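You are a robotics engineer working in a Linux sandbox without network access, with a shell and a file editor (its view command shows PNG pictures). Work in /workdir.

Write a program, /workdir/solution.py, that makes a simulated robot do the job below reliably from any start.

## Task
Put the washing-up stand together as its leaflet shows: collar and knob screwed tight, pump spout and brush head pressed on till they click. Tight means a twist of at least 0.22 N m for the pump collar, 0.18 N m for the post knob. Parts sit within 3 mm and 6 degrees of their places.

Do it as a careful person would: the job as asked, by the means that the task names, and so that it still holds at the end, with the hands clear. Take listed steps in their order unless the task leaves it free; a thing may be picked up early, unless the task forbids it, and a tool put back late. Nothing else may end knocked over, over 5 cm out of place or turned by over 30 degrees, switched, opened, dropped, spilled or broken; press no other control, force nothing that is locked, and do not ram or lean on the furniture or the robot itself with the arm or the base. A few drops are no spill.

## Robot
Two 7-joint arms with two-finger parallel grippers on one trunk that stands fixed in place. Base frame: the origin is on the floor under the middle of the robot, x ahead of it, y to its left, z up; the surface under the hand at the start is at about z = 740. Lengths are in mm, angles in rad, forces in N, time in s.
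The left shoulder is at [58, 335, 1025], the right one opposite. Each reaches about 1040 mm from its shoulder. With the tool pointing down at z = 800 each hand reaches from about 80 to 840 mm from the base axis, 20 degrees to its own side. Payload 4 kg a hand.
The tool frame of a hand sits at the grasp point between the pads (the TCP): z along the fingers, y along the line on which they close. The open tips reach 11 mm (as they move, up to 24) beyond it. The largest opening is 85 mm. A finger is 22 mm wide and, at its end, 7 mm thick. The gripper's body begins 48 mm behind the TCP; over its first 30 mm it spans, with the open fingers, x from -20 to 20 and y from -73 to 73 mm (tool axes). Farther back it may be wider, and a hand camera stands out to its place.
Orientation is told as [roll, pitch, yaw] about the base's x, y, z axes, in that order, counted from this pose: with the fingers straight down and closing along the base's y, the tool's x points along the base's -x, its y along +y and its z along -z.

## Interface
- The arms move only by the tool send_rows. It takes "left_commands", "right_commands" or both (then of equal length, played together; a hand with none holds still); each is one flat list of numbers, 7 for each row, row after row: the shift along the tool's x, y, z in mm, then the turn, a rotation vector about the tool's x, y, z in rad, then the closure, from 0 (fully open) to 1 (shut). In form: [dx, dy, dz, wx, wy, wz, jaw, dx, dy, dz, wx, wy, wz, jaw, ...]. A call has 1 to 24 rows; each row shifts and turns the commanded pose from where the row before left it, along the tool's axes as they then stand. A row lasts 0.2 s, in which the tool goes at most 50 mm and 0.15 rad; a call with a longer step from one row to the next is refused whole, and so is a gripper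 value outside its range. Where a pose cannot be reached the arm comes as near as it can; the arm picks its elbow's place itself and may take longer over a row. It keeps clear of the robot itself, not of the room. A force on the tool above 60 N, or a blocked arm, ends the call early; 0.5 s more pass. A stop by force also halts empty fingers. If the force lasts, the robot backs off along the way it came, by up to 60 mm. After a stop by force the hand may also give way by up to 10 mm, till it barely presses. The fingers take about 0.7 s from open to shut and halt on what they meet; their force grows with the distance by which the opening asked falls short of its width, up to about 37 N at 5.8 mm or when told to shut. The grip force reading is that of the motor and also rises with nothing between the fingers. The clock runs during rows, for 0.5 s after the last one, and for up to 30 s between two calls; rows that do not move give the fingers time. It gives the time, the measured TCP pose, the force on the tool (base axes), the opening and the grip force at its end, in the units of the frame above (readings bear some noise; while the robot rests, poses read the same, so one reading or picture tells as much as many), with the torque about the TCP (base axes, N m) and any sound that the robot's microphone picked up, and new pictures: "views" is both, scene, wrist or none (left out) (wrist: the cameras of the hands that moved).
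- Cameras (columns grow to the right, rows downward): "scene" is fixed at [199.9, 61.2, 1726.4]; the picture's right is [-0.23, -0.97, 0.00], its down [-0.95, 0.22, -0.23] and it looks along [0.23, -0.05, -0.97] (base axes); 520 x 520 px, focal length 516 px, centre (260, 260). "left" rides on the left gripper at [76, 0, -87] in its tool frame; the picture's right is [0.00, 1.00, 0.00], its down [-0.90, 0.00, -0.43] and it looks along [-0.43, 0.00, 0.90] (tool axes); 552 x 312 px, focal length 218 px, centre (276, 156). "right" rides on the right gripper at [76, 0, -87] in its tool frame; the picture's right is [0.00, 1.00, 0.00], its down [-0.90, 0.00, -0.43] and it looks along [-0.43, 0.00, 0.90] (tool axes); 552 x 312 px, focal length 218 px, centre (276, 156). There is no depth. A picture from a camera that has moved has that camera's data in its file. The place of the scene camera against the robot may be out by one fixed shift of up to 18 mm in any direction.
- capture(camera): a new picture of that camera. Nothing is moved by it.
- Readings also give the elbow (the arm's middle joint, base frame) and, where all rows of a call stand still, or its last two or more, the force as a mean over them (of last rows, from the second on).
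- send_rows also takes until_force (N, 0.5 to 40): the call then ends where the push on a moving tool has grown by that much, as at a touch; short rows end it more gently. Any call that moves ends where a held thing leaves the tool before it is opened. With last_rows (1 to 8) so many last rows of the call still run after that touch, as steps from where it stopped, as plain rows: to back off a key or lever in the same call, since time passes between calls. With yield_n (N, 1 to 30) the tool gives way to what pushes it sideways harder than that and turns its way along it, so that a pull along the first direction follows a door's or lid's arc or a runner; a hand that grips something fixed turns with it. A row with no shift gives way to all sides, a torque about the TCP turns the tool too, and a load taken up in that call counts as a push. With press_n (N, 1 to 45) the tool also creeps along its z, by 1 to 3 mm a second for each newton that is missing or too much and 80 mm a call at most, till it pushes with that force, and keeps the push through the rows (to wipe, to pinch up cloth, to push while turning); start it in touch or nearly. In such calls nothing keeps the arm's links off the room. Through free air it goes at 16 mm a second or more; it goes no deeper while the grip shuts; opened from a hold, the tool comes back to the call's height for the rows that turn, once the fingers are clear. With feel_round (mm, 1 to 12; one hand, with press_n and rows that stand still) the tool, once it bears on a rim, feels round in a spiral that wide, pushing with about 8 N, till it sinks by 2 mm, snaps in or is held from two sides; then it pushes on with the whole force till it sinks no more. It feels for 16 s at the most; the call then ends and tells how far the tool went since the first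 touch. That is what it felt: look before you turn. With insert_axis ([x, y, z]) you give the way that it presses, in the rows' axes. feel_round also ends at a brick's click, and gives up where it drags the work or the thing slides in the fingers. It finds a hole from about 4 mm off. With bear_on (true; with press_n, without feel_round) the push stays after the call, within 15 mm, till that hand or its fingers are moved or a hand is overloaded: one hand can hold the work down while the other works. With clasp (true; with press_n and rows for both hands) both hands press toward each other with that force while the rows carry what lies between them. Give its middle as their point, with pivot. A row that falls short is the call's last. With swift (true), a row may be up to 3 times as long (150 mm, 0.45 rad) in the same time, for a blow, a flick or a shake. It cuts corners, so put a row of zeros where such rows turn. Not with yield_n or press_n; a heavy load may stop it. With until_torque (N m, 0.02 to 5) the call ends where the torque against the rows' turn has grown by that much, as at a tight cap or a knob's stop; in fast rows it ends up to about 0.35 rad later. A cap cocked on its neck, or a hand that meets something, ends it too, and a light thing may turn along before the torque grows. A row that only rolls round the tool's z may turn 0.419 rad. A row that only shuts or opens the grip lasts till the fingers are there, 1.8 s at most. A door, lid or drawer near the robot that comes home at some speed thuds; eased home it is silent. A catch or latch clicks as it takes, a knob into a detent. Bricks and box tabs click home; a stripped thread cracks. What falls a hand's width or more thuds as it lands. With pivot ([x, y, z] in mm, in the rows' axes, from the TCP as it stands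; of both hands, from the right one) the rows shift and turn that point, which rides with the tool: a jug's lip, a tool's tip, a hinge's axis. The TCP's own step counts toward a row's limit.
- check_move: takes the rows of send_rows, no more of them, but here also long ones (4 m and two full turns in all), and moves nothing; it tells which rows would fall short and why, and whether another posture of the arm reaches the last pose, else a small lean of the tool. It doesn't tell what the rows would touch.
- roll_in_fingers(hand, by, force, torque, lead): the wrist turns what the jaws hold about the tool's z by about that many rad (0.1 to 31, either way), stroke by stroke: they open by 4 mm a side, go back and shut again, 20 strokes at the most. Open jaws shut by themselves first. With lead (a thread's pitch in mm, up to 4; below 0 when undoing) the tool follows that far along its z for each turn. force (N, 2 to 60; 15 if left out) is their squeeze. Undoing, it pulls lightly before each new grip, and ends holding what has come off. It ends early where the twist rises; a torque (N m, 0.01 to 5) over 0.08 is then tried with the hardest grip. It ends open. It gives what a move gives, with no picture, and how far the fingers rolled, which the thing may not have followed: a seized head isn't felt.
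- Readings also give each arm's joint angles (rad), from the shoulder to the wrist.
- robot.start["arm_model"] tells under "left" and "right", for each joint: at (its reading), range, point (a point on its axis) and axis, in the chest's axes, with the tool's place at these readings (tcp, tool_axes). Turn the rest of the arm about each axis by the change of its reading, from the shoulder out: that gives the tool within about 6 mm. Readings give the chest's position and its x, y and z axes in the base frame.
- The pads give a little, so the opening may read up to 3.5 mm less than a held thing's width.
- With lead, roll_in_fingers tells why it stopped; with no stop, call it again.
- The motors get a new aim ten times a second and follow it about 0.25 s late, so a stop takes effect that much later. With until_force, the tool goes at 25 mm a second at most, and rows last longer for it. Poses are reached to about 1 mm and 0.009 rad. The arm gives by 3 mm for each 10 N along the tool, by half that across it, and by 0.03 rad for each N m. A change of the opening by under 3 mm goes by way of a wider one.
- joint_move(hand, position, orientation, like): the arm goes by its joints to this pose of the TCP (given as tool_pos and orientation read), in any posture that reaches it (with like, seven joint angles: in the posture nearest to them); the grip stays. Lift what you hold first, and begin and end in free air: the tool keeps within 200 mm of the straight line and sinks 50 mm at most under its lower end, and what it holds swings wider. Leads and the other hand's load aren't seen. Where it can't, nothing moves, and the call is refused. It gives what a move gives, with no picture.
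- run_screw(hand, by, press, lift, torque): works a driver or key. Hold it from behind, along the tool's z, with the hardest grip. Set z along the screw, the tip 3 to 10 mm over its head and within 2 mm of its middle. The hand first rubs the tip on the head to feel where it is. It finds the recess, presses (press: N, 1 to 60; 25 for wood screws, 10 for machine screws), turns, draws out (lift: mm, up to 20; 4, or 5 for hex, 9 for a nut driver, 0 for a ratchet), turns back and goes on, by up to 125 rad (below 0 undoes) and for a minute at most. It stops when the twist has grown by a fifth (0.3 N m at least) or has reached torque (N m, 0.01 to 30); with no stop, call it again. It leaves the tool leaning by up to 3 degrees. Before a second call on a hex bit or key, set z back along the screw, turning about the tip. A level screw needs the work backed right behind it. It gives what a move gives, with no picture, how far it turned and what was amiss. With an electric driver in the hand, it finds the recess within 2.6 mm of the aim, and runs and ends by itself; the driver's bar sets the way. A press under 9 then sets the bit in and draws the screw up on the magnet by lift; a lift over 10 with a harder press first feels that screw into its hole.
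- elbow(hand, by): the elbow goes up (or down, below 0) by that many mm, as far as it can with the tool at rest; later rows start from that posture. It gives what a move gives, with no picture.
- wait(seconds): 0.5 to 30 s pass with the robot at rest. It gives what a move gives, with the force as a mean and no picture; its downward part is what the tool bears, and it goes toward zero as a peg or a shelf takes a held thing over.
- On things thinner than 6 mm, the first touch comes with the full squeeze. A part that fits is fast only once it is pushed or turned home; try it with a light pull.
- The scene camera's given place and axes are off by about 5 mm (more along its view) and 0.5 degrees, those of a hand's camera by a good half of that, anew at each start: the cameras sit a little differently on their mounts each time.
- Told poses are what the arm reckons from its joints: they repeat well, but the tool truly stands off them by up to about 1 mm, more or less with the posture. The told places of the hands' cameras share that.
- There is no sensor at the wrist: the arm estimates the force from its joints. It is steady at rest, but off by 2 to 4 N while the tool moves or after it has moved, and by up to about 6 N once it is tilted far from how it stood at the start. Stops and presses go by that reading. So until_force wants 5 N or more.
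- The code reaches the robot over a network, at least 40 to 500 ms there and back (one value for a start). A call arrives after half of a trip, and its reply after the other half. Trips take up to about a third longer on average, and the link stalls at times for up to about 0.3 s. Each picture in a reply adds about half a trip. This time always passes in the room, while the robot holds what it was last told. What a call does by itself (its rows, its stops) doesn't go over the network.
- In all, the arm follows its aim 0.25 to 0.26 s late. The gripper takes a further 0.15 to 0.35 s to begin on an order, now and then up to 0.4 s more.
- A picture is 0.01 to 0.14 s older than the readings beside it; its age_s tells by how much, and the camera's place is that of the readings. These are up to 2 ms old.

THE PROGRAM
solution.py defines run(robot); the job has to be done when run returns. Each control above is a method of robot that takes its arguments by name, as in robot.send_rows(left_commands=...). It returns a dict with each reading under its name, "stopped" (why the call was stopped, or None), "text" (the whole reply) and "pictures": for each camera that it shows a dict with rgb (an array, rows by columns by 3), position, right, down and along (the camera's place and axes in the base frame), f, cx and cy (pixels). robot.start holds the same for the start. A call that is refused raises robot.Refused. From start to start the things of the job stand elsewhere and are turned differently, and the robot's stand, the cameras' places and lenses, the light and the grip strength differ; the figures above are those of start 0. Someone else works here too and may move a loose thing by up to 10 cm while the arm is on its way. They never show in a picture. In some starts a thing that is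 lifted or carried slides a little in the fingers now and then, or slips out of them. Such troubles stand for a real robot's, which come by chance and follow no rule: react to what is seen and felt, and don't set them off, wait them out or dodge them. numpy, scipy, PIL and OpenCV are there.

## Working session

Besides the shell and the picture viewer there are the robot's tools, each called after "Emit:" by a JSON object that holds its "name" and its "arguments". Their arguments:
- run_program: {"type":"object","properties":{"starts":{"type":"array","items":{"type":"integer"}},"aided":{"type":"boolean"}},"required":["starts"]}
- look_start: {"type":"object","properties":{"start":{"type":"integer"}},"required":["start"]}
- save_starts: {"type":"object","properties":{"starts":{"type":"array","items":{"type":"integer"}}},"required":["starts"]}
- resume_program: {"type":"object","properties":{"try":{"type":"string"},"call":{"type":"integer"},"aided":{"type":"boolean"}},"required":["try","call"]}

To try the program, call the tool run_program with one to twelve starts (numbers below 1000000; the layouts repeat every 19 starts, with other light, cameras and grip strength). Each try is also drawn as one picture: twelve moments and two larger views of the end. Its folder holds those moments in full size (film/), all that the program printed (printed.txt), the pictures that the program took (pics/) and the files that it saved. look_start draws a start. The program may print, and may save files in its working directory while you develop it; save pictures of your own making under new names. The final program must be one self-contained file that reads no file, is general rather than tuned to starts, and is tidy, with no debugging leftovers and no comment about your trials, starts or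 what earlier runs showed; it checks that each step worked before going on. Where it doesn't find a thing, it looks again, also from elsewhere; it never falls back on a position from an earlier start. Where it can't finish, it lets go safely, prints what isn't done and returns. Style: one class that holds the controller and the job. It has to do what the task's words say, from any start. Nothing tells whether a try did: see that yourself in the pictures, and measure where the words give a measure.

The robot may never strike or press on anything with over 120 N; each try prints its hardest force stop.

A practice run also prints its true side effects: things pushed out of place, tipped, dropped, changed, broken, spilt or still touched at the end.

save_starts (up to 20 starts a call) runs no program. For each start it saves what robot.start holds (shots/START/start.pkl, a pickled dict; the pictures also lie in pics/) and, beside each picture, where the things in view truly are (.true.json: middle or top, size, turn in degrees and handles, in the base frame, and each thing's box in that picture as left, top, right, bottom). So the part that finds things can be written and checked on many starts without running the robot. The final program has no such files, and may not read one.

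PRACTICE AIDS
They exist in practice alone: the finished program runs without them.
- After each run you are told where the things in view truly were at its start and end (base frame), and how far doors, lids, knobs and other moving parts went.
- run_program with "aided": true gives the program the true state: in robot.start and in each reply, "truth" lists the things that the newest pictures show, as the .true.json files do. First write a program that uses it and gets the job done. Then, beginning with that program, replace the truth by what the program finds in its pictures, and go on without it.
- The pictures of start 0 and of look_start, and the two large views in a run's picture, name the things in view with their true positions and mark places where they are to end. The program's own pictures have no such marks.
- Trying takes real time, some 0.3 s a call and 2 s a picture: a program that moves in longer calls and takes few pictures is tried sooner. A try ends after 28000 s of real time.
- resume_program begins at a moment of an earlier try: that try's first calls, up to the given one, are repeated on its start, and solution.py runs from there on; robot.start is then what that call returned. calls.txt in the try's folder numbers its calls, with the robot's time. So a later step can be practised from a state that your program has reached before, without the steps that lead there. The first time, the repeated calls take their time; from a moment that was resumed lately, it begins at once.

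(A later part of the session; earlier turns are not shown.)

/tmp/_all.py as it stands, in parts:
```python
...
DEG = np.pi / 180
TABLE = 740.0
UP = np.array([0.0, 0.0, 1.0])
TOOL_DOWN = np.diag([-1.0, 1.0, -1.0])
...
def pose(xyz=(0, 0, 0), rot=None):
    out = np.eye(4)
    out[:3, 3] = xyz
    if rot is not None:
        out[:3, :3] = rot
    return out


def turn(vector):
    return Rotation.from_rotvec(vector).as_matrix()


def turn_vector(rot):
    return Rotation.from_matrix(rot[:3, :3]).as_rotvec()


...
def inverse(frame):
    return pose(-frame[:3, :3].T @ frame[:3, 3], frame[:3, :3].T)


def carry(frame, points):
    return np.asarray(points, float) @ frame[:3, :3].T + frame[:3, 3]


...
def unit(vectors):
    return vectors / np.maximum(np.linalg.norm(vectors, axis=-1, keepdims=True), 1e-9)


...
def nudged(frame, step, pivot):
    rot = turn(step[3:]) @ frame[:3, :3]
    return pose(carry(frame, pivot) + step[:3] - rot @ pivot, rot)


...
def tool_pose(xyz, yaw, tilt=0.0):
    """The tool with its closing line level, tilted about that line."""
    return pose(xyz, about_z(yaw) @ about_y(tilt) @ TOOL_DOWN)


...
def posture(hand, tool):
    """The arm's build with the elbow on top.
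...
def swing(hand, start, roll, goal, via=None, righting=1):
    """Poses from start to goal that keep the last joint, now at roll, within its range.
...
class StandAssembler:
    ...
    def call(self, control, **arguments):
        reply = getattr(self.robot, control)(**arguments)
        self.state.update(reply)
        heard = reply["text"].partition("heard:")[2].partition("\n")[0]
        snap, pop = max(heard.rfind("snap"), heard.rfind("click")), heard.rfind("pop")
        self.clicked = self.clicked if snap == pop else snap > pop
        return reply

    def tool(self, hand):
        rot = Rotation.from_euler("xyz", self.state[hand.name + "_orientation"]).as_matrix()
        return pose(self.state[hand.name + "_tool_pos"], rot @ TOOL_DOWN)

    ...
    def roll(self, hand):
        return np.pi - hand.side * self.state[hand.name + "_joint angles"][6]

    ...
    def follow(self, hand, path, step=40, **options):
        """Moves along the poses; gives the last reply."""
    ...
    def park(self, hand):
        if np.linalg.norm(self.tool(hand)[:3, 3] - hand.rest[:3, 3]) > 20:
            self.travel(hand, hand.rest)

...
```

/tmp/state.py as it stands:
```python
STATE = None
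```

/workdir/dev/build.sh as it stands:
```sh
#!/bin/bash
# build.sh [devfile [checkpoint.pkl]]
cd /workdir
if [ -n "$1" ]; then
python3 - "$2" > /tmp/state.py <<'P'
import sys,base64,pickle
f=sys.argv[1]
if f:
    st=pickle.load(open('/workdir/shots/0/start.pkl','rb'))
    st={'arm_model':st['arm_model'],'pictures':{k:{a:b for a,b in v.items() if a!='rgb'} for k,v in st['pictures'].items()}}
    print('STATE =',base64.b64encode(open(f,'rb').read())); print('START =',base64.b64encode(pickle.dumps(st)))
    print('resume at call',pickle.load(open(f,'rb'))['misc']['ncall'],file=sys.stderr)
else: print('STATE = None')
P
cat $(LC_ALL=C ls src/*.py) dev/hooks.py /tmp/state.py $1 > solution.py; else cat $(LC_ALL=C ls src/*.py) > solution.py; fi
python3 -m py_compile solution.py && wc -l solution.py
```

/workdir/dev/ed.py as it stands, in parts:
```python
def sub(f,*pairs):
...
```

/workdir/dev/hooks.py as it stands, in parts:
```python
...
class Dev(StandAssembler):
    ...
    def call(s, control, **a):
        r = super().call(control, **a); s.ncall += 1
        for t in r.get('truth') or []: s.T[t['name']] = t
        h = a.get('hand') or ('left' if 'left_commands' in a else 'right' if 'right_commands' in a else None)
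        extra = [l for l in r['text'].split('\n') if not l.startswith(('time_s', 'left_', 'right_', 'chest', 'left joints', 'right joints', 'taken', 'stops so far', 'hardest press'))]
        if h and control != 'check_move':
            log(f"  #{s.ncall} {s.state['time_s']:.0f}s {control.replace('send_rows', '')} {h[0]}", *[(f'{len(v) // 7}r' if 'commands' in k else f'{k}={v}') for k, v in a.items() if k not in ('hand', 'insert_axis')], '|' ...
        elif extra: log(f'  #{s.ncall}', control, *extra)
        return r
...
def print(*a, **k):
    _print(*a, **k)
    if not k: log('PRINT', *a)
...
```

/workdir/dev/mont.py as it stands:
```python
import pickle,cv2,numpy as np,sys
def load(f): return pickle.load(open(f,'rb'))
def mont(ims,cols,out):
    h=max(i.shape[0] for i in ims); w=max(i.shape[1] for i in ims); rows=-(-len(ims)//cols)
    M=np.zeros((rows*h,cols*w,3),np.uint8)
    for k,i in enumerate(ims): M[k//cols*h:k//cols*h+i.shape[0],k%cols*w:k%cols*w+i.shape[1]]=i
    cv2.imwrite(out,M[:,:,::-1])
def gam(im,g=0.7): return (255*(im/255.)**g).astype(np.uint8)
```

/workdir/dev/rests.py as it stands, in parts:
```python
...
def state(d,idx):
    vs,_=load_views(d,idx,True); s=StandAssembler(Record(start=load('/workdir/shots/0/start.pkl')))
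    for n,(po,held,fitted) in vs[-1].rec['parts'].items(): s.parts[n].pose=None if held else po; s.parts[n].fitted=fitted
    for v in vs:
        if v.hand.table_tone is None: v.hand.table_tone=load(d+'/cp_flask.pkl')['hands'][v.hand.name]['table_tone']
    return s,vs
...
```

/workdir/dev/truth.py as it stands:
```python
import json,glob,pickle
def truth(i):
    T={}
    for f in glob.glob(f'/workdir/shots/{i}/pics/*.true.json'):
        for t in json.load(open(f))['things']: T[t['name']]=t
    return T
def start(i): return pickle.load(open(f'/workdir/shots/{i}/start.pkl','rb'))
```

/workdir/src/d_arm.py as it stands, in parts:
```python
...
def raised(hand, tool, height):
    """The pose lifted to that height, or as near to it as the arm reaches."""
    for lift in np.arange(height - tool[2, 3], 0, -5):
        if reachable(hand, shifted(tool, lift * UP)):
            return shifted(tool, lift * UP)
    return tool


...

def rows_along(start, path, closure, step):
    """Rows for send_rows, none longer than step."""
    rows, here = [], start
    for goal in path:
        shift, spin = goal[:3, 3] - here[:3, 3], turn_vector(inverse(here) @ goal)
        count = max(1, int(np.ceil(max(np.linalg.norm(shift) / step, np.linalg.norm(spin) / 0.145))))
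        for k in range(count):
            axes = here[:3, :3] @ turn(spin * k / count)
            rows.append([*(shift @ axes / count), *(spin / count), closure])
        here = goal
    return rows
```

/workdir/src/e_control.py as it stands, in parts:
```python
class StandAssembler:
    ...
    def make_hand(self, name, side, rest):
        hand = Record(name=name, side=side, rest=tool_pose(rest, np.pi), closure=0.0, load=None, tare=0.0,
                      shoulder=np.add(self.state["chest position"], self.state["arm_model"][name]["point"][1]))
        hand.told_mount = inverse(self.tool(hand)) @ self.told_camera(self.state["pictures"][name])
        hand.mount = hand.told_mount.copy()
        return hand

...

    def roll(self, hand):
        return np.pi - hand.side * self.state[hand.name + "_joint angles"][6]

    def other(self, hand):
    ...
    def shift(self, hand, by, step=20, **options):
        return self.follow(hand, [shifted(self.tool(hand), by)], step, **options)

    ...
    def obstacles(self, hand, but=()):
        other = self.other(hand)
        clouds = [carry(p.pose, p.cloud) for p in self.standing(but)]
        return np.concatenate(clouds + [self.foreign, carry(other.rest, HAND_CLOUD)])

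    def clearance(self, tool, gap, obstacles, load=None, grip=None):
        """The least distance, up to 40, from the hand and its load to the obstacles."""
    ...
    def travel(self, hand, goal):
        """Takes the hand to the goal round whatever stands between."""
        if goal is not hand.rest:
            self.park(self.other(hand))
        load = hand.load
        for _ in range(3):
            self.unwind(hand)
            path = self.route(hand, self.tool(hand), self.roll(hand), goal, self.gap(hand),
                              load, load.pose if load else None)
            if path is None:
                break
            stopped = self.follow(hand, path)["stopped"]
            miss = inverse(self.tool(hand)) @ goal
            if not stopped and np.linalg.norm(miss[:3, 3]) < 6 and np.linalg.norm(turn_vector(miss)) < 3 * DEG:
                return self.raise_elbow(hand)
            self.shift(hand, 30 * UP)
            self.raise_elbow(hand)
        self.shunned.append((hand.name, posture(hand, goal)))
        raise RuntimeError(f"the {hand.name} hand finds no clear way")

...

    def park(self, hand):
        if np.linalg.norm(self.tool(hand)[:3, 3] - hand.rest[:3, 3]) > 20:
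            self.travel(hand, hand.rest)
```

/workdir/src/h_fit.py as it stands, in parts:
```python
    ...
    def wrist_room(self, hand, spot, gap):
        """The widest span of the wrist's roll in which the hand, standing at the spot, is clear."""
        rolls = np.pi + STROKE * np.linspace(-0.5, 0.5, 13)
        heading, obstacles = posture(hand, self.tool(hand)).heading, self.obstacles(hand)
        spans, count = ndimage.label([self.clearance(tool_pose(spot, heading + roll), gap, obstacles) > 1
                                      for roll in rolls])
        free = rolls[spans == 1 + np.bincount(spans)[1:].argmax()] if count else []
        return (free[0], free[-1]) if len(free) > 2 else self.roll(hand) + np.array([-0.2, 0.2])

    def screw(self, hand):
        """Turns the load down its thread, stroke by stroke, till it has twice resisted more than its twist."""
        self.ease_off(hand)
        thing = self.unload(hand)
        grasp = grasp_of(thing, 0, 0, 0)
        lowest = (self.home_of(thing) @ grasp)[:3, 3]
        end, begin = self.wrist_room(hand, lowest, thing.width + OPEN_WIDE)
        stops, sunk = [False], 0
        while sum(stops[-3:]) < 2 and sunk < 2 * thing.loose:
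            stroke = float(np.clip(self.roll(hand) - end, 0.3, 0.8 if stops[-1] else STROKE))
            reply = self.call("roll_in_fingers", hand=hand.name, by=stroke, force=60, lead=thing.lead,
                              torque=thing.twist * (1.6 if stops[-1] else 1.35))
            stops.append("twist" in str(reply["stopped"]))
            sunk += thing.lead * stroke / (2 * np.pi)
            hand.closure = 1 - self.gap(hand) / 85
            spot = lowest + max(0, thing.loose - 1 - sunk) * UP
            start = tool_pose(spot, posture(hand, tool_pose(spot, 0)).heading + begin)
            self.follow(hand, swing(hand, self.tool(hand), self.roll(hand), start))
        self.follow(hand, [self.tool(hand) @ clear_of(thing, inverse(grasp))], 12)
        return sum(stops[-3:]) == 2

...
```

```bash
cd /workdir; grep -n "def wrist_room" -A4 src/h_fit.py; grep -B16 -A8 'leant on' runs/024_start83/log.txt | grep -v '^  view' | cut -c1-300 | tr -s ' '; grep -l 'leant' runs/*/log.txt
```

```text
79:    def wrist_room(self, hand, spot, gap):
80-        """The widest span of the wrist's roll in which the hand, standing at the spot, is clear."""
81-        rolls = np.pi + STROKE * np.linspace(-0.5, 0.5, 13)
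82-        heading, obstacles = posture(hand, self.tool(hand)).heading, self.obstacles(hand)
83-        spans, count = ndimage.label([self.clearance(tool_pose(spot, heading + roll), gap, obstacles) > 1
 #94 205s l 1r | 412.3 162.4 827.0 | -0.1 0.2 -178.4 F 1 1 -3 Tz 0.31 g 52.0 j3 -0.1 el 266
 #95 209s l 15r press_n=4.6 | 412.1 162.4 811.7 | -0.1 0.2 -178.4 F 2 0 -1 Tz 0.3 g 52.0 j3 -0.1 el 260
press flask [8. 3.] {} left [0.01 0.02 1.75] F [2.1, 0.4, -1.0]
 #96 210s l 1r | 412.2 162.3 811.8 | -0.1 0.2 -178.4 F 2 0 1 Tz 0.17 g 66.5 j3 -0.1 el 260
 #97 212s l 7r | 411.5 162.1 890.1 | -0.1 0.3 -178.4 F 1 1 0 Tz -0.04 g 66.5 j3 -0.2 el 284
 #98 214s l 6r | 347.1 128.7 889.8 | -0.1 0.2 -178.4 F 3 1 0 Tz 0.08 g 66.5 j3 -0.2 el 275
 #101 218s l 6r | 411.9 162.5 889.9 | -0.1 0.1 -178.4 F 1 2 1 Tz 0.04 g 66.5 j3 -0.2 el 283
measure base True [27, 28] 0.93[-0.1 -0.1 0. ] at [426.6 77.6 753. ] y-88.3 l0.0 | err [-0.4 -1.4 0. ] y-88.0 l0
measure flask True [27, 28] 0.79[ 0.5 0.2 -0. ] 0.79[ 0.2 0.1 -0.5] at [412.6 162.5 799. ] y91.6 l0.0 | err [-0.4 -0.5 0. ] y-178.0 l0
measure flask True [27, 28] 0.79[ 0.5 0.2 -0. ] at [412.6 162.5 799. ] y91.6 l0.0 | err [-0.4 -0.5 0. ] y-178.0 l0
in_place flask [ 0.2 -0.5 -0. ] [ 0. 0. -0.1]
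== checkpoint flask call 103 t 219.0
take grid left 8.4 tilt 0 spare 24 to [403. 77. 760.]
 #104 222s l 1r | 411.9 162.5 890.2 | -0.1 0.2 -178.4 F 0 0 1 Tz -0.01 g 72.5 j3 -0.2 el 283
 #105 228s l 20r | 515.2 402.7 799.5 | -0.2 0.3 91.6 F 0 0 1 Tz -0.02 g 72.5 j3 -0.4 el 445 the left upper arm leant on something, up to 8 N
 #106 229s elbow l by=100 | 515.1 402.0 799.2 | -0.1 0.3 91.6 F 0 0 1 Tz 0.02 g 72.5 j3 -0.3 el 424 left hand out of reach, approached as far as the arm can: row 1
 #109 233s l 6r | 547.6 338.4 798.7 | 0.0 -0.2 91.2 F -1 1 2 Tz 0.13 g 72.5 j3 -0.2 el 385
measure grid True [29, 30] 0.92[-0. 0.2 0.6] at [548.8 318.6 748.6] y91.5 l0.0 | err [ 0.8 -0.4 0.6] y-88.0 l0
 #112 237s l 7r until_force=9 | 547.6 338.8 769.4 | 0.0 -0.2 91.2 F 2 2 1 Tz 0.27 g 72.5 j3 -0.2 el 385
 #113 239s l 1r | 547.6 338.9 769.6 | -0.1 -0.1 91.6 F 0 1 0 Tz 0.2 g 48.0 j3 -0.2 el 385
--
 #157 308s l 15r press_n=7.8 | 415.7 -7.8 793.4 | 0.1 -1.2 121.3 F -1 3 7 Tz 0.3 g 45.2 j3 0.0 el 132
press pot [8. 3.] {} left [-0.12 0.4 -0.4 ] F [-0.9, 2.9, 7.1]
 #158 309s l 1r | 415.6 -7.7 793.4 | 0.1 -1.1 121.3 F 0 2 3 Tz 0.24 g 45.2 j3 0.0 el 132
 #159 311s l 1r | 415.5 -7.7 793.5 | 0.1 -1.2 121.3 F 0 0 0 Tz 0.24 g 59.5 j3 0.0 el 132
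 #160 312s l 4r | 415.9 -8.7 835.6 | 0.1 -1.2 121.3 F 0 1 -2 Tz -0.02 g 59.5 j3 0.0 el 147
 #161 314s l 6r | 354.7 30.5 836.0 | 0.0 -1.1 121.3 F 0 1 0 Tz 0.06 g 59.5 j3 0.0 el 172
 #164 317s l 6r | 416.0 -8.9 835.7 | 0.1 -1.3 121.3 F 0 2 2 Tz -0.01 g 59.5 j3 0.0 el 148
measure base True [41, 42] 0.89[-0.4 -0.1 -0. ] at [426.3 77.9 753. ] y-88.2 l0.0 | err [-0.7 -1.1 0. ] y-88.0 l0
measure pot True [41, 42] 0.84[ 0.1 0.3 -0. ] 0.84[ 0.1 0.4 -0.1] at [415.1 -7.2 773. ] y46.8 l0.0 | err [ 0.1 -0.2 -0. ] y-159.0 l0
measure pot True [41, 42] 0.84[ 0.1 0.3 -0. ] at [415.1 -7.2 773. ] y46.8 l0.0 | err [ 0.1 -0.2 -0. ] y-159.0 l0
in_place pot [ 0.3 0.2 -0. ] [ 0. -0. -0.]
== checkpoint pot call 166 t 318.6
take insert left 16.0 tilt 30 spare 24 to [412. 163. 768.]
 #167 321s l 1r | 415.8 -9.0 836.0 | 0.1 -1.2 121.3 F 0 0 1 Tz -0.05 g 39.5 j3 0.0 el 148
 #168 327s l 21r | 536.9 73.7 914.1 | -1.6 50.7 78.2 F 2 3 1 Tz -0.27 g 39.5 j3 -0.6 el 440 the left upper arm leant on something, up to 64 N stopped in row 20 (left hand): the arm was blocked (upper arm on something outside); the commanded pose is now the measured one
 #169 328s l 2r | 536.5 73.7 944.4 | -1.7 50.6 78.2 F 1 2 1 Tz -0.3 g 39.5 j3 -0.6 el 436
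 #170 330s elbow l by=100 | 536.7 73.8 944.1 | -1.6 50.7 78.2 F 0 3 2 Tz -0.06 g 39.5 j3 -0.2 el 354 left hand out of reach, approached as far as the arm can: row 1
 #171 332s l 7r | 541.3 82.8 793.3 | -0.1 52.2 80.3 F 2 4 1 Tz -0.16 g 39.5 j3 -0.2 el 373
 #174 335s l 6r | 561.4 13.1 792.1 | 0.0 52.1 80.3 F 2 3 2 Tz -0.22 g 39.5 j3 -0.2 el 331
 #175 336s elbow l by=100 | 561.6 13.5 792.4 | -0.1 52.1 80.3 F 2 2 2 Tz -0.26 g 39.5 j3 -0.2 el 332 left hand out of reach, approached as far as the arm can: row 1
measure insert True [43, 44] 0.77[1.7 0.3 0.1] 0.79[1.9 1. 0. ] at [548.2 -71.8 750.6] y80.9 l82.0 | err [0.2 0.2 0.6] y-21.0 l82
runs/019_start51/log.txt
runs/021_start41/log.txt
runs/022_start61/log.txt
runs/022_start64/log.txt
runs/024_start83/log.txt
```

```bash
cd /workdir && grep -B22 -A1 'SINK FAILED' runs/024_start81/log.txt | grep -v '^  view' | cut -c1-260 | tr -s ' '; echo; grep -B16 -A1 'SINK FAILED' runs/024_start84/log.txt | grep -v '^  view' | cut -c1-260 | tr -s ' '; echo;  grep -B12 'Traceback' runs/024_start83/log.txt | cut -c1-260 | tr -s ' '
```

```text
measure flask True [22, 23] 0.76[-0.5 -0.3 -0. ] at [611. 288.3 787. ] y78.0 l0.0 | err [ 0. -0.7 -0. ] y168.0 l0
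 #83 183s l 17r until_force=9 | 610.9 288.2 797.5 | 0.3 0.0 168.0 F -2 2 -1 Tz -0.08 g 76.3 j3 0.1 el 298
 #84 185s l 1r | 610.9 288.0 797.6 | -0.1 0.0 168.0 F -1 0 2 Tz -0.04 g 52.1 j3 0.1 el 296
measure flask* True [24] 0.67[-0.2 -0.3 -0. ] at [610.8 288.3 787. ] y78.0 l0.1 | err [-0.2 -0.7 -0. ] y168.0 l0
 #87 188s l 3r | 611.0 288.2 819.7 | -0.1 0.0 168.0 F -2 0 -2 Tz -0.12 g 52.1 j3 0.1 el 297
held flask [-0.17 -0.25 0.63] [-0. -0. -0.] force 22.6
 #88 191s l 13r | 462.9 91.7 845.8 | 0.1 -0.4 179.0 F -1 2 -3 Tz -0.05 g 52.1 j3 0.2 el 190
 #91 194s l 6r | 529.8 122.0 845.4 | 0.0 0.1 179.0 F -1 1 -2 Tz -0.12 g 52.1 j3 0.2 el 202
measure flask* True [25, 26] 0.45[-0. -0.2 0. ] 0.65[-0.4 0.3 3.5] at [529.9 121.8 831.4] y89.0 l4.3 | err [ 0.9 -1.2 2.4] y180.0 l3
measure base True [25, 26] 0.90[ 0.3 -0.1 0. ] at [540.3 37.3 753. ] y-90.9 l0.0 | err [ 0.3 -0.7 0. ] y-91.0 l0
 #94 198s l 2r | 530.8 122.3 835.6 | -0.1 -4.3 178.9 F -1 3 -3 Tz 0.0 g 52.1 j3 0.2 el 201
 #95 199s l 1r | 530.4 123.5 829.2 | 0.0 -3.8 179.2 F -2 1 -4 Tz -0.03 g 52.1 j3 0.2 el 201
 #96 202s l 15r press_n=5.7 | 531.0 122.9 815.9 | 0.0 -3.6 179.2 F -2 2 4 Tz -0.02 g 52.1 j3 0.1 el 198
press flask [8. 3.] {} left [0.99 0.38 2.77] F [-2.0, 2.2, 4.0]
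 #97 204s l 6r press_n=5.7 | 531.0 122.8 815.9 | 0.0 -3.6 179.2 F -2 2 3 Tz -0.03 g 52.1 j3 0.1 el 198
press flask [8. 1.2] {} left [0.99 0.28 2.77] F [-2.2, 2.0, 3.1]
 #98 221s l 5r press_n=5.7 feel_round=3 | 527.6 121.8 815.7 | -0.2 -4.2 178.9 F 2 3 4 Tz 0.03 g 52.1 j3 0.1 el 198 the left tool went since the first touch: [-3.6, -0.9, -0.1]
press flask [8 1] {'feel_round': 3} left [-3.08 -0.52 2.57] F [1.5, 2.9, 3.9]
SINK FAILED flask at [526.7 121.8 801.6] y88.9 l0.2 | err [ 0.7 -1.2 2.6] y180.0 l0
 #101 223s l 1r | 527.5 122.0 815.8 | 0.0 -4.2 179.0 F 3 2 3 Tz -0.06 g 52.1 j3 0.1 el 199

held grid [-0.09 0.02 15.26] [0. 0.2 0. ] force 25.4
 #116 230s l 15r | 329.1 230.6 878.5 | -0.2 -10.2 153.0 F 0 1 -2 Tz -0.22 g 48.1 j3 -0.1 el 298
 #117 233s l 14r | 356.4 121.1 817.1 | 0.2 -10.4 88.6 F -2 4 -2 Tz -0.36 g 48.1 j3 -0.3 el 226
 #118 235s elbow l by=100 | 356.4 121.1 817.8 | 0.2 -10.4 88.6 F -2 2 -2 Tz -0.26 g 48.1 j3 -0.0 el 192 left hand out of reach, approached as far as the arm can: row 1
 #121 237s l 5r | 397.7 120.8 818.7 | -0.3 -10.3 88.7 F -1 3 -1 Tz -0.13 g 48.1 j3 -0.0 el 194
measure grid* True [32, 33] 0.92[ 0.2 -0. 0. ] 0.94[-0. 0. 0.4] at [397.9 123.3 796.1] y-91.4 l0.3 | err [-1.1 -0.7 0.1] y89.0 l1
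measure base True [32, 33] 0.89[ 0.1 -0.2 0. ] at [421.3 122.6 753. ] y-91.3 l0.0 | err [-0.7 -1.4 0. ] y-91.0 l0
 #124 241s l 3r | 397.0 120.4 804.9 | 0.3 -9.9 88.7 F -1 1 -2 Tz -0.09 g 48.1 j3 -0.0 el 190
 #125 242s l 1r | 397.2 120.4 799.5 | -0.3 -10.3 88.8 F -1 1 -1 Tz -0.06 g 48.1 j3 -0.0 el 185
 #126 244s l 10r press_n=6.5 | 397.4 120.7 794.0 | -0.3 -10.3 88.8 F -2 2 6 Tz -0.1 g 48.1 j3 -0.0 el 183
press grid [8. 2.1] {} left [0.26 0.19 3.14] F [-1.7, 1.5, 6.4]
 #127 251s l 5r press_n=6.5 feel_round=3 | 396.2 121.5 794.2 | -1.1 -9.9 89.0 F -1 3 0 Tz -0.4 g 48.1 j3 -0.0 el 184 the left tool went since the first touch: [-1.1, 0.7, 0.1] stopped in row 5 (left hand): it sank and bears again, or is held from two sides; 
press grid [8 1] {'feel_round': 3} left [-0.52 0.77 3.33] F [-0.8, 2.7, 0.3]
SINK FAILED grid at [396.7 123.7 771.3] y-91.2 l1.3 | err [-0.3 -0.3 3.3] y89.0 l1
 #130 254s l 4r | 395.3 120.7 818.9 | -1.2 -9.8 89.0 F 0 2 0 Tz -0.14 g 48.1 j3 -0.0 el 196

held collar [ 0.36 0.01 14.95] [0. 0.29 0.45] force 37.3
 #283 577s r 11r | 347.7 128.2 923.0 | 0.0 -0.1 -177.9 F 0 0 -1 Tz 0.28 g 38.8 j3 -0.1 el -123
 view 68 right
 #286 580s r 6r | 413.0 162.4 923.0 | 0.0 -0.1 -178.3 F 1 -1 -2 Tz 0.03 g 38.8 j3 -0.0 el -91
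 view 69 right
measure collar* True [68, 69] 0.82[ 0.1 -0.1 -0. ] 0.89[ 0.2 0. -0.3] at [413.1 162.5 906.5] y-28.8 l0.2 | err [ 0.1 -0.5 -0.5] y66.0 l0
measure base True [68, 69] 0.94[-0.5 0.5 0. ] at [426.2 78.4 753. ] y-88.3 l0.0 | err [-0.8 -0.6 0. ] y-88.0 l0
measure flask True [68, 69] 0.79[-0.1 -0.9 -0. ] at [412.1 162.9 799. ] y91.7 l0.0 | err [-0.9 -0.1 0. ] y-178.0 l0
 #289 584s r 3r | 411.4 163.0 909.7 | 0.1 -0.6 -177.8 F -1 0 0 Tz 0.08 g 38.8 j3 -0.1 el -88
 #290 586s r 1r | 412.3 162.9 904.7 | -0.1 -0.1 -177.8 F 0 1 0 Tz 0.24 g 38.8 j3 -0.0 el -88
 #291 589s r 15r press_n=6.4 | 412.1 162.9 870.2 | 0.0 -0.1 -177.8 F 1 0 0 Tz 0.08 g 38.8 j3 -0.0 el -80
press collar [8. 3.] {} left [0.42 0.06 9.75] F [0.8, -0.1, 0.1]
Traceback (most recent call last):
```

```bash
cd /workdir && grep 'leant' runs/*/log.txt | cut -c1-200 | tr -s ' '; echo; for d in runs/019* runs/024*; do echo -n "$(grep -E '^  #.* l ' $d/log.txt | grep -oE ' el [0-9]+' | awk '{print $2}' | sort -n | tail -1) "; done
cat > dev/x_b.py <<'P'
def run(robot):
    s = Dev(robot); h = s.left; rec = []
    def sw():
        a = posture(h, s.tool(h)); ah = unit(a.wrist - h.shoulder); up = unit(UP - ah[2] * ah); e = s.state['left_elbow'] - h.shoulder
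        return round(np.arctan2(e @ np.cross(ah, up), e @ up), 2)
    def show(t): print(t, 'sw', sw(), np.round(s.state['left_elbow']), np.round(s.state['left_joint angles'], 2), round(s.state['time_s']))
    s.park(s.right); show('start')
    spot = [430.0, 190.0, TABLE + 340]; arm = posture(h, tool_pose(spot, np.pi))
    s.call('joint_move', hand='left', position=spot, orientation=[0, 0, np.pi], like=[float(a) for a in [-arm.heading + 0.7, 0.3, 0.85, 1.5, -0.25, arm.bend, np.pi - arm.roll]]); show('jm')
    for by in (-10, 5, 5):
        s.call('elbow', hand='left', by=by); show(f'el{by}')
    for xyz, yaw, tilt in (((412, 162, 900), 180, 0), ((515, 380, 900), 92, 0), ((416, -9, 900), 121, 0), ((541, 83, 914), 80, 52), ((412, 162, 930), 270, 0), ((590, 340, 1045), 180, 0), ((420, 370, 1250), 180, 0), ((300, 300, 900), 100, 0), ((300, 300, 900), 290, 0), (spot, 180, 0)):
        j = s.state['left_joint angles']; t0 = s.tool(h); path = swing(h, t0, s.roll(h), tool_pose(xyz, yaw * DEG, tilt * DEG))
        s.follow(h, path); show((xyz, yaw)); rec.append((j, t0, path, s.state['left_joint angles'], s.state['left_elbow']))
    pickle.dump((robot.start['arm_model'], s.state['chest position'], rec), open('rec.pkl', 'wb'))
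    print(robot.check_move(left_commands=[0, 50, 0, 0, 0, 1, 0])['text'][:300])
P
dev/build.sh dev/x_b.py
```

```text
runs/019_start51/log.txt: #81 205s l 16r | 511.8 317.9 887.4 | -1.0 0.4 177.8 F 1 0 0 Tz 0.19 g 76.3 el 542 the left upper arm leant on something, up to 63 N hardest press of base, trunk or arm so f
runs/021_start41/log.txt: #182 419s l 24r | 419.7 366.1 1252.8 | -0.8 0.1 -179.7 F 1 -1 -1 Tz -0.04 g 51.2 j3 1.7 el 449 the left upper arm leant on something, up to 33 N
runs/021_start41/log.txt: #183 421s elbow l by=100 | 422.7 369.6 1249.1 | 0.1 -0.2 179.8 F 0 0 -1 Tz -0.04 g 51.2 j3 2.0 el 409 left hand out of reach, approached as far as the arm can: row 1 the lef
runs/021_start41/log.txt: #184 424s joint_move l position=[422.7, 369.6, 1249.1] orientation=[0.002, -0.004, 3.138] like=[-0.09726225145622248, 0.2, 0.0, 1.028, 0.0, -1.986, 3.03] | 417.9 361.8 1257.
runs/022_start61/log.txt: #320 623s l 17r | 433.9 273.7 856.3 | 0.2 -9.7 -127.1 F -1 0 1 Tz 0.21 g 20.7 j3 -0.7 el 447 the left upper arm leant on something, up to 29 N stopped in row 4 (left hand):
runs/022_start61/log.txt: #321 wait the left upper arm leant on something, up to 13 N
runs/022_start61/log.txt: #322 626s l 2r | 433.2 275.3 886.5 | 0.2 -9.6 -126.8 F 1 1 2 Tz 0.1 g 20.7 j3 -0.8 el 443 the left upper arm leant on something, up to 20 N
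runs/022_start61/log.txt: #324 631s l 18r | 424.3 262.8 854.7 | 0.6 -50.1 179.7 F 0 -1 1 Tz 0.38 g 20.7 j3 -0.6 el 403 the left upper arm leant on something, up to 26 N
runs/022_start61/log.txt: #567 1162s l 20r | 528.9 217.1 848.4 | -1.5 16.5 73.8 F 0 0 -1 Tz 0.01 g 63.2 j3 -0.7 el 439 the left upper arm leant on something, up to 64 N stopped in row 6 (left hand):
runs/022_start64/log.txt: #413 1086s l 16r | 257.1 18.9 1056.1 | 2.0 -26.8 -65.9 F 0 0 0 Tz 0.01 g 69.5 j3 -2.1 el 443 the left forearm leant on something, up to 67 N stopped in row 9 (left hand): t
runs/022_start64/log.txt: #480 1246s l 16r | 498.7 297.2 809.8 | 0.2 -14.2 -146.8 F 1 -3 -1 Tz 0.0 g 45.7 j3 -0.5 el 436 the left upper arm leant on something, up to 90 N stopped in row 8 (left hand
runs/024_start83/log.txt: #105 228s l 20r | 515.2 402.7 799.5 | -0.2 0.3 91.6 F 0 0 1 Tz -0.02 g 72.5 j3 -0.4 el 445 the left upper arm leant on something, up to 8 N
runs/024_start83/log.txt: #168 327s l 21r | 536.9 73.7 914.1 | -1.6 50.7 78.2 F 2 3 1 Tz -0.27 g 39.5 j3 -0.6 el 440 the left upper arm leant on something, up to 64 N stopped in row 20 (left hand): 

370 394 342 379 359 336 358 342 542 335 345 396 339 330 347 425 339 346 397 445 366 352 411 335 1705 solution.py
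```

Emit:
{"name": "run_program", "arguments": {"starts": [83], "aided": true}}

```text
start 83: the program ran to its end; ended at 67 s after 19 calls; force stops 0; side effects: none; picture: runs/025_start83/film.png
truly, at the start (base frame, mm): stand base middle [427.0, 79.0, 753.0], turned -88.0 degrees; soap flask middle [563.0, 63.0, 787.0], turned -161.0 degrees; pump insert middle [548.0, -72.0, 750.0], turned -21.0 degrees; sponge grid middle [548.0, 319.0, 748.0], turned -88.0 degrees; brush pot middle [316.0, -87.0, 761.0], turned 157.0 degrees; brush handle middle [324.0, 60.0, 801.0], turned -120.0 degrees; square post middle [495.0, -148.0, 867.0], turned -108.0 degrees; cloth bar middle [368.0, 299.0, 753.0], turned -93.0 degrees; pump collar middle [280.0, 210.0, 748.0], turned 91.0 degrees; pump spout middle [285.0, 118.0, 752.0], turned 100.0 degrees; brush head middle [397.0, -320.0, 758.0], turned -153.0 degrees; post knob middle [293.0, -175.0, 749.0], turned -33.0 degrees; packing block middle [504.0, -121.0, 775.0], turned -108.0 degrees; link piece middle [545.0, -295.0, 747.0], turned -90.0 degrees; power block middle [615.0, -297.0, 751.0], turned -90.0 degrees; stand leaflet middle [734.0, 56.0, 873.0], turned -97.0 degrees
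truly, at the end (base frame, mm): stand base middle [427.0, 79.0, 753.0], turned -88.0 degrees; soap flask middle [563.0, 63.0, 787.0], turned -161.0 degrees; pump insert middle [548.0, -72.0, 750.0], turned -21.0 degrees; sponge grid middle [548.0, 319.0, 748.0], turned -88.0 degrees; brush pot middle [316.0, -87.0, 761.0], turned 157.0 degrees; brush handle middle [324.0, 60.0, 801.0], turned -120.0 degrees; square post middle [495.0, -148.0, 867.0], turned -108.0 degrees; cloth bar middle [368.0, 299.0, 753.0], turned -93.0 degrees; pump collar middle [280.0, 210.0, 748.0], turned 91.0 degrees; pump spout middle [285.0, 118.0, 752.0], turned 100.0 degrees; brush head middle [397.0, -320.0, 758.0], turned -153.0 degrees; post knob middle [293.0, -175.0, 749.0], turned -33.0 degrees; stand leaflet middle [734.0, 56.0, 873.0], turned -97.0 degrees; packing block middle [504.0, -121.0, 775.0], turned -108.0 degrees
start sw 0.48 [ 179.  226. 1415.] [ 0.78  0.37  1.25  1.65 -0.36  1.38 -2.63] 8
jm sw 0.22 [ 125.  251. 1433.] [ 0.95  0.23  0.76  1.54 -0.16  1.44 -0.19] 16
el-10 sw 0.35 [ 119.  220. 1427.] [ 1.14  0.29  1.05  1.54 -0.25  1.46 -0.09] 17
el5 sw 0.35 [ 119.  220. 1427.] [ 1.14  0.29  1.05  1.54 -0.25  1.46 -0.09] 18
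el5 sw 0.35 [ 119.  220. 1427.] [ 1.14  0.29  1.05  1.54 -0.25  1.46 -0.09] 19
((412, 162, 900), 180) sw 0.43 [ 159.  153. 1394.] [ 1.1   0.49  0.93  1.94 -0.48  0.96  0.06] 22
((515, 380, 900), 92) sw 0.24 [ 271.  291. 1387.] [ 0.21  0.53  0.49  1.7  -0.29  0.98  1.92] 25
((416, -9, 900), 121) sw 0.32 [ 172.  114. 1368.] [ 1.12  0.61  0.56  1.59 -0.35  1.05  0.58] 30
((541, 83, 914), 80) sw -0.01 [ 358.  331. 1321.] [ 0.02  0.79  0.01  1.55 -0.98  1.24  2.3 ] 34
((412, 162, 930), 270) sw 0.97 [ 133.   36. 1317.] [ 1.37  0.79  1.56  1.9  -0.82  1.33 -1.14] 43
((590, 340, 1045), 180) sw 0.66 [ 303.  220. 1351.] [ 0.46  0.67  1.    1.14 -0.55  1.6   0.41] 47
((420, 370, 1250), 180) sw 0.4 [ 144.  273. 1433.] [ 0.68  0.23  1.15  1.05 -0.23  1.98  0.36] 50
((300, 300, 900), 100) sw 0.1 [  91.  297. 1443.] [ 1.    0.09  0.97  2.36 -0.11  0.74  1.44] 54
((300, 300, 900), 290) sw 0.74 [ 111.  113. 1382.] [ 1.4   0.54  1.78  2.37 -0.64  1.   -1.12] 62
([430.0, 190.0, 1080.0], 180) sw 0.43 [ 118.  203. 1422.] [ 1.21  0.32  1.18  1.55 -0.3   1.47 -0.02] 66
every row is in reach
```

```bash
cd /workdir && cat > /tmp/ik.py <<'P'
exec(open('/workdir/dev/off.py').read())
am,chest,rec=load('/workdir/runs/025_start83/rec.pkl'); m=am['left']
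def fk(q):
    f=pose(chest); P=[];A=[]
    for a,a0,p,ax in zip(q,m['at'],m['point'],m['axis']):
        P.append(carry(f,p)); A.append(f[:3,:3]@ax); R=turn(np.array(ax)*(a-a0)); f=f@pose(p-R@p,R)
    return f@pose(m['tcp'],np.array(m['tool_axes']).T),np.array(P),np.array(A)
def sim(q,t0,path,W=np.ones(7)):
    q=np.array(q,float); ys=[]
    for g in path:
      for _ in range(2):
        t,P,A=fk(q); J=np.vstack([np.cross(A,t[:3,3]-P).T,A.T])
        e=np.r_[g[:3,3]-t[:3,3],turn_vector(g@inverse(t))]
        q+=W*(np.linalg.pinv(J*W)@e)
      ys.append(fk(q)[1][3][1])
    return q,fk(q)[1][3],max(ys)
print(np.round(m['point']))
for j,t0,path,j1,el in rec:
    q,e,my=sim(j,t0,path); print((q-j1).round(2),(e-el).round(0),el[1],round(my))
P
python3 /tmp/ik.py
```

```text
[[  60.  330. -128.]
 [  64.  334.    0.]
 [ 122.  285.  196.]
 [ 179.  226.  390.]
 [ 359.  322.  349.]
 [ 450.  373.  329.]
 [ 450.  373.  161.]]
[-0.   -0.01 -0.01  0.    0.01 -0.01 -0.01] [-1.  2.  1.] 153.0 217
[ 0.01  0.    0.01  0.   -0.    0.    0.  ] [ 1. -3. -1.] 291.0 288
[-0.    0.    0.01 -0.   -0.01  0.    0.01] [ 1. -1. -1.] 114.0 283
[-0.02 -0.   -0.03  0.    0.02 -0.02 -0.01] [-1.  4.  2.] 331.0 335
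[-0.02 -0.11 -0.13 -0.    0.09 -0.1  -0.09] [-1. 34. 31.] 36.0 330
[ 0.01 -0.01  0.    0.01  0.   -0.01  0.  ] [-3. -1.  1.] 220.0 219
[-0.02  0.01 -0.01 -0.02 -0.01  0.02  0.01] [ 6. -1. -1.] 272.8 272
[ 0.06  0.    0.06  0.   -0.01 -0.01  0.01] [-1. -3. -0.] 297.0 365
[ 0.   -0.08 -0.07 -0.    0.06 -0.06 -0.09] [-6. 29. 17.] 113.0 296
[-0.  0.  0. -0.  0.  0. -0.] [-0. -0. -0.] 202.9 208
```

```bash
cd /workdir && python3 - <<'P'
import sys; sys.path.insert(0,'dev')
from ed import sub
sub('src/d_arm.py',('def rows_along(','''def linkage(hand, joints):
    """The tool's pose, the elbow's place and the Jacobian at the joint angles."""
    frame, points, axes, model = hand.chest, [], [], hand.model
    for angle, point, axis in zip(np.subtract(joints, model["at"]), model["point"], np.array(model["axis"])):
        points.append(carry(frame, point))
        axes.append(frame[:3, :3] @ axis)
        frame = frame @ nudged(np.eye(4), np.r_[0, 0, 0, angle * axis], point)
    tool = frame @ pose(model["tcp"], np.transpose(model["tool_axes"]))
    return Record(joints=np.array(joints), tool=tool, elbow=points[3],
                  jacobian=np.hstack([np.cross(axes, tool[:3, 3] - points), axes]).T)


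def rehearsed(hand, arm, goal):
    """The linkage once the tool has gone to the goal: the robot turns its joints as little as it can."""
    for left in range(2 + int(np.linalg.norm((goal - arm.tool)[:3, 3]) / 30), 0, -1):
        way = np.r_[(goal - arm.tool)[:3, 3], turn_vector(goal @ inverse(arm.tool))] / left
        arm = linkage(hand, arm.joints + np.clip(np.linalg.pinv(arm.jacobian) @ way, -0.3, 0.3))
    return arm


def unease(hand, arm, left_bound):
    """0 with the elbow on top; 1 where it sags or nears the bound, or a joint nears its end or dead point."""
    top, joints = posture(hand, arm.tool).elbow, arm.joints
    faults = [np.linalg.norm(arm.elbow - top) / 260, (arm.elbow[1] - left_bound + 205) / 140,
              (0.15 - joints[1]) / 0.1, (0.45 - joints[5]) / 0.3, (joints[5] - 1.96) / 0.07,
              (abs(joints[6]) - 2.75) / 0.25, *(np.abs(joints[[0, 2, 4]]) - 1.5) / 1.3]
    return np.linalg.norm(np.maximum(faults, 0))


def rows_along('''))
sub('src/e_control.py',
(('        hand = Record(name=name, side=side','        hand.told_mount'),'''        chest = pose(self.state["chest position"], np.transpose(self.state["chest axes"]))
        model = self.state["arm_model"][name]
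        hand = Record(name=name, side=side, rest=tool_pose(rest, np.pi), closure=0.0, load=None, tare=0.0,
                      chest=chest, model=model, shoulder=carry(chest, model["point"][1]))
'''),
('''    def roll(self, hand):
        return np.pi - hand.side * self.state[hand.name + "_joint angles"][6]
''','''    def arm(self, hand):
        return linkage(hand, self.state[hand.name + "_joint angles"])

    def roll(self, hand):
        return np.pi - hand.side * self.arm(hand).joints[6]
'''),
(('            stopped = self.follow(hand, path)["stopped"]','    def park('),'''            went = self.glide(hand, path)
            miss = inverse(self.tool(hand)) @ goal
            if went and np.linalg.norm(miss[:3, 3]) < 6 and np.linalg.norm(turn_vector(miss)) < 3 * DEG:
                return
            self.shift(hand, 30 * UP)
            self.swing_elbow(hand)
        self.shunned.append((hand.name, posture(hand, goal)))
        raise RuntimeError(f"the {hand.name} hand finds no clear way")

    def glide(self, hand, path):
        """Follows the path, pausing to swing the elbow where the arm would get uneasy; False if it was stopped."""
        arm, count = self.arm(hand), 0
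        for goal in path:
            arm = rehearsed(hand, arm, goal)
            if count and unease(hand, arm, self.left_bound) > (0.45 if count == len(path) - 1 else 1):
                break
            count += 1
        if self.follow(hand, path[:count])["stopped"]:
            return False
        if count == len(path):
            return True
        self.swing_elbow(hand)
        return self.glide(hand, path[count:])

    def swing_elbow(self, hand):
        """Takes the arm to its easiest posture, in steps so small that the tool hardly stirs."""
        def rating(arm):
            return unease(hand, arm, self.left_bound)

        tool, swings = self.tool(hand), [[self.arm(hand)], [self.arm(hand)]]
        for arms, sense in zip(swings, (-1, 1)):
            way = sense * np.linalg.svd(arms[0].jacobian)[2][-1]
            while len(arms) < 2 or rating(arms[-1]) < rating(arms[-2]):
                arms.append(rehearsed(hand, linkage(hand, arms[-1].joints + 0.1 * way), arms[0].tool))
                way = unit(arms[-1].joints - arms[-2].joints)
            arms.pop()
        best = min(swings, key=lambda arms: rating(arms[-1]))
        if rating(best[-1]) < rating(best[0]) - 0.15:
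            for arm in reversed(best[:0:-4]):
                self.repose(hand, tool, arm.joints)

    def repose(self, hand, tool, joints):
        """Moves by the joints to the pose, in the posture nearest to these angles."""
        orientation = Rotation.from_matrix(tool[:3, :3] @ TOOL_DOWN).as_euler("xyz")
        with suppress(self.robot.Refused):
            self.call("joint_move", hand=hand.name, position=tool[:3, 3].tolist(),
                      orientation=orientation.tolist(), like=np.array(joints).tolist())

    def unwind(self, hand):
        """Turns a shoulder or wrist that is bent over backward half a turn round, high above the table."""
        if min(self.arm(hand).joints[[1, 5]]) < 0:
            tool = tool_pose((430, 190 * hand.side, TABLE + 340), np.pi)
            self.follow(hand, [raised(hand, self.tool(hand), tool[2, 3])])
            top = posture(hand, tool)
            self.repose(hand, tool, [0.7, 0.25, 0.4, 1.5, -0.1, top.bend, hand.side * (np.pi - top.roll)])

'''))
sub('src/h_fit.py',('np.clip(self.roll(hand) - end, 0.3,','np.clip(posture(hand, self.tool(hand)).roll - end, 0.3,'),
('''        heading, obstacles = posture(hand, self.tool(hand)).heading, self.obstacles(hand)
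        spans, count = ndimage.label([self.clearance(tool_pose(spot, heading + roll)''','''        now, obstacles = posture(hand, self.tool(hand)), self.obstacles(hand)
        spans, count = ndimage.label([self.clearance(tool_pose(spot, now.heading + roll)'''),('else self.roll(hand) + np.array','else now.roll + np.array'))
sub('dev/hooks.py',("if k not in ('hand', 'insert_axis')]","if k not in ('hand', 'insert_axis', 'position', 'orientation', 'like')]"),
("'j3', round(s.state[h + '_joint angles'][2], 1), 'el'","'j', ','.join(f'{q:.1f}' for q in s.state[h + '_joint angles']), 'u', round(unease(getattr(s, h), s.arm(getattr(s, h)), s.left_bound), 2), 'el'"))
P
python3 - <<'P'
import pickle,glob,numpy as np
for f in sorted(glob.glob('/workdir/shots/*/start.pkl'),key=lambda f:int(f.split('/')[-2])):
    st=pickle.load(open(f,'rb')); print(f.split('/')[-2],*[f"{np.round(st[h+'_joint angles'],1)} {np.round(st[h+'_tool_pos'])} el{st[h+'_elbow'][1]:.0f}" for h in('left','right')])
P
```

```text
0 [-0.3  0.3 -0.5  1.5  0.1  1.4  2.9] [ 457.  294. 1068.] el370 [-0.1  0.3 -0.7  1.5  0.2  1.4  2.5] [ 433. -155. 1063.] el-350
1 [-0.3  0.3 -0.6  1.6  0.2  1.3  2.8] [ 470.  273. 1038.] el375 [ 0.   0.4 -0.7  1.5  0.2  1.4  2.5] [ 439. -136. 1056.] el-337
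2 [-0.2  0.1 -0.5  1.5  0.1  1.5  2.8] [ 399.  228. 1114.] el344 [-0.1  0.3 -0.8  1.3  0.2  1.6  2.5] [ 435. -149. 1116.] el-346
3 [ 0.7  0.5  1.1  1.6 -0.4  1.4 -2.6] [ 494.  357. 1019.] el213 [ 0.3  0.4 -0.4  1.2  0.1  1.6  2.5] [ 448. -104. 1127.] el-297
4 [-0.6  0.5 -1.2  1.4  0.4  1.6  2.6] [ 473.  266. 1103.] el434 [-0.   0.3 -0.7  1.4  0.2  1.4  2.5] [ 439. -139. 1072.] el-340
5 [-0.2  0.4 -0.6  1.5  0.2  1.4  2.8] [ 484.  246. 1050.] el369 [ 0.1  0.4 -0.6  1.4  0.2  1.4  2.4] [ 444. -119. 1060.] el-326
6 [ 0.5  0.4  0.9  1.5 -0.4  1.4 -2.7] [ 500.  379. 1028.] el247 [ 0.7  0.3 -0.   1.3  0.   1.6  2.4] [ 375.  -41. 1128.] el-260
7 [-0.2  0.2 -0.3  1.6  0.1  1.4  3. ] [ 456.  296. 1058.] el352 [ 0.1  0.6 -0.5  1.2  0.3  1.4  2.5] [ 529. -122. 1021.] el-309
8 [-0.9  0.4 -1.3  1.5  0.4  1.5  2.7] [ 434.  328. 1094.] el465 [0.8 0.4 0.  1.4 0.  1.3 2.3] [3.760e+02 1.000e+00 1.031e+03] el-223
9 [-0.1  0.3 -0.4  1.5  0.1  1.4  2.9] [ 475.  265. 1062.] el350 [ 0.4  0.4 -0.3  1.2  0.1  1.6  2.5] [ 451.  -84. 1110.] el-278
10 [-0.1  0.3 -0.4  1.4  0.1  1.4  2.8] [ 486.  243. 1067.] el348 [ 0.   0.6 -0.6  1.3  0.3  1.4  2.5] [ 524. -143. 1028.] el-332
11 [-0.2  0.4 -0.5  1.6  0.2  1.3  2.8] [ 482.  251. 1021.] el359 [-0.   0.4 -0.7  1.5  0.2  1.4  2.5] [ 439. -139. 1061.] el-339
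12 [ 0.   0.2 -0.4  1.5  0.1  1.5  2.7] [ 411.  206. 1094.] el334 [ 0.3  0.3 -0.3  1.2  0.1  1.6  2.5] [ 449. -103. 1123.] el-290
13 [ 0.1  0.2  0.4  1.5 -0.1  1.5 -2.8] [ 439.  436. 1101.] el331 [ 0.8  0.3  0.   1.3 -0.   1.5  2.4] [ 374.  -26. 1094.] el-247
14 [-0.1  0.4 -0.5  1.4  0.2  1.4  2.7] [ 497.  218. 1047.] el346 [-0.1  0.5 -0.8  1.3  0.4  1.4  2.5] [ 518. -164. 1042.] el-356
15 [-0.2  0.5 -0.8  1.4  0.4  1.4  2.5] [ 512.  182. 1027.] el376 [-0.4  0.6 -1.1  1.5  0.5  1.4  2.4] [ 498. -218. 1024.] el-423
16 [-0.5  0.5 -0.9  1.4  0.4  1.4  2.7] [ 511.  285. 1027.] el424 [ 0.   0.3 -0.6  1.5  0.2  1.4  2.5] [ 438. -140. 1047.] el-335
17 [ 0.6  0.4  1.   1.3 -0.4  1.6 -2.7] [ 509.  368. 1098.] el241 [ 0.4  0.4 -0.3  1.3  0.1  1.4  2.5] [ 455.  -69. 1050.] el-268
18 [-0.1  0.1 -0.4  1.5  0.1  1.5  2.8] [ 402.  224. 1116.] el339 [ 0.7  0.3 -0.1  1.4  0.   1.4  2.4] [ 374.  -38. 1070.] el-261
38 [-0.6  0.4 -1.1  1.4  0.4  1.6  2.6] [ 468.  277. 1102.] el433 [ 0.3  0.4 -0.4  1.2  0.1  1.6  2.5] [ 450.  -95. 1105.] el-291
41 [ 0.4  0.4  0.7  1.5 -0.2  1.4 -2.8] [ 512.  362. 1038.] el277 [-0.   0.5 -0.7  1.3  0.3  1.4  2.5] [ 521. -153. 1038.] el-345
44 [ 0.2  0.3  0.5  1.5 -0.1  1.4 -2.9] [ 472.  384. 1078.] el313 [ 0.1  0.4 -0.6  1.4  0.2  1.4  2.4] [ 444. -120. 1056.] el-327
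45 [ 0.5  0.4  0.9  1.4 -0.3  1.5 -2.7] [ 511.  362. 1071.] el248 [ 0.1  0.6 -0.6  1.2  0.3  1.4  2.5] [ 529. -126. 1027.] el-322
46 [ 0.6  0.4  1.2  1.4 -0.4  1.6 -2.5] [ 468.  417. 1104.] el242 [ 0.3  0.4 -0.4  1.3  0.1  1.4  2.4] [ 453.  -78. 1063.] el-282
47 [ 0.5  0.4  0.9  1.3 -0.3  1.5 -2.8] [ 511.  363. 1087.] el250 [ 0.1  0.3 -0.6  1.4  0.2  1.5  2.5] [ 442. -128. 1087.] el-323
49 [-0.2  0.1 -0.5  1.6  0.   1.5  2.8] [ 390.  244. 1106.] el342 [ 0.1  0.3 -0.6  1.3  0.2  1.5  2.5] [ 438. -139. 1105.] el-326
50 [-0.2  0.4 -0.7  1.5  0.3  1.4  2.7] [ 490.  234. 1040.] el374 [ 0.1  0.4 -0.6  1.5  0.2  1.4  2.4] [ 443. -123. 1046.] el-325
51 [ 1.9 -0.5  1.4  1.6  0.5  1.6  2.7] [ 402.  368. 1117.] el513 [ 0.6  0.3 -0.2  1.5  0.   1.3  2.4] [ 374.  -47. 1048.] el-267
52 [-0.1  0.4 -0.5  1.5  0.2  1.4  2.7] [ 491.  234. 1041.] el357 [-0.1  0.3 -0.7  1.4  0.2  1.5  2.5] [ 433. -156. 1090.] el-349
53 [-0.1  0.3 -0.4  1.5  0.1  1.3  2.8] [ 480.  255. 1029.] el350 [-0.6  0.3 -1.3  1.5  0.3  1.5  2.5] [ 408. -211. 1107.] el-416
56 [ 0.6  0.4  1.1  1.4 -0.3  1.5 -2.6] [ 479.  405. 1092.] el251 [ 0.3  0.4 -0.4  1.3  0.2  1.5  2.5] [ 450.  -95. 1089.] el-297
```

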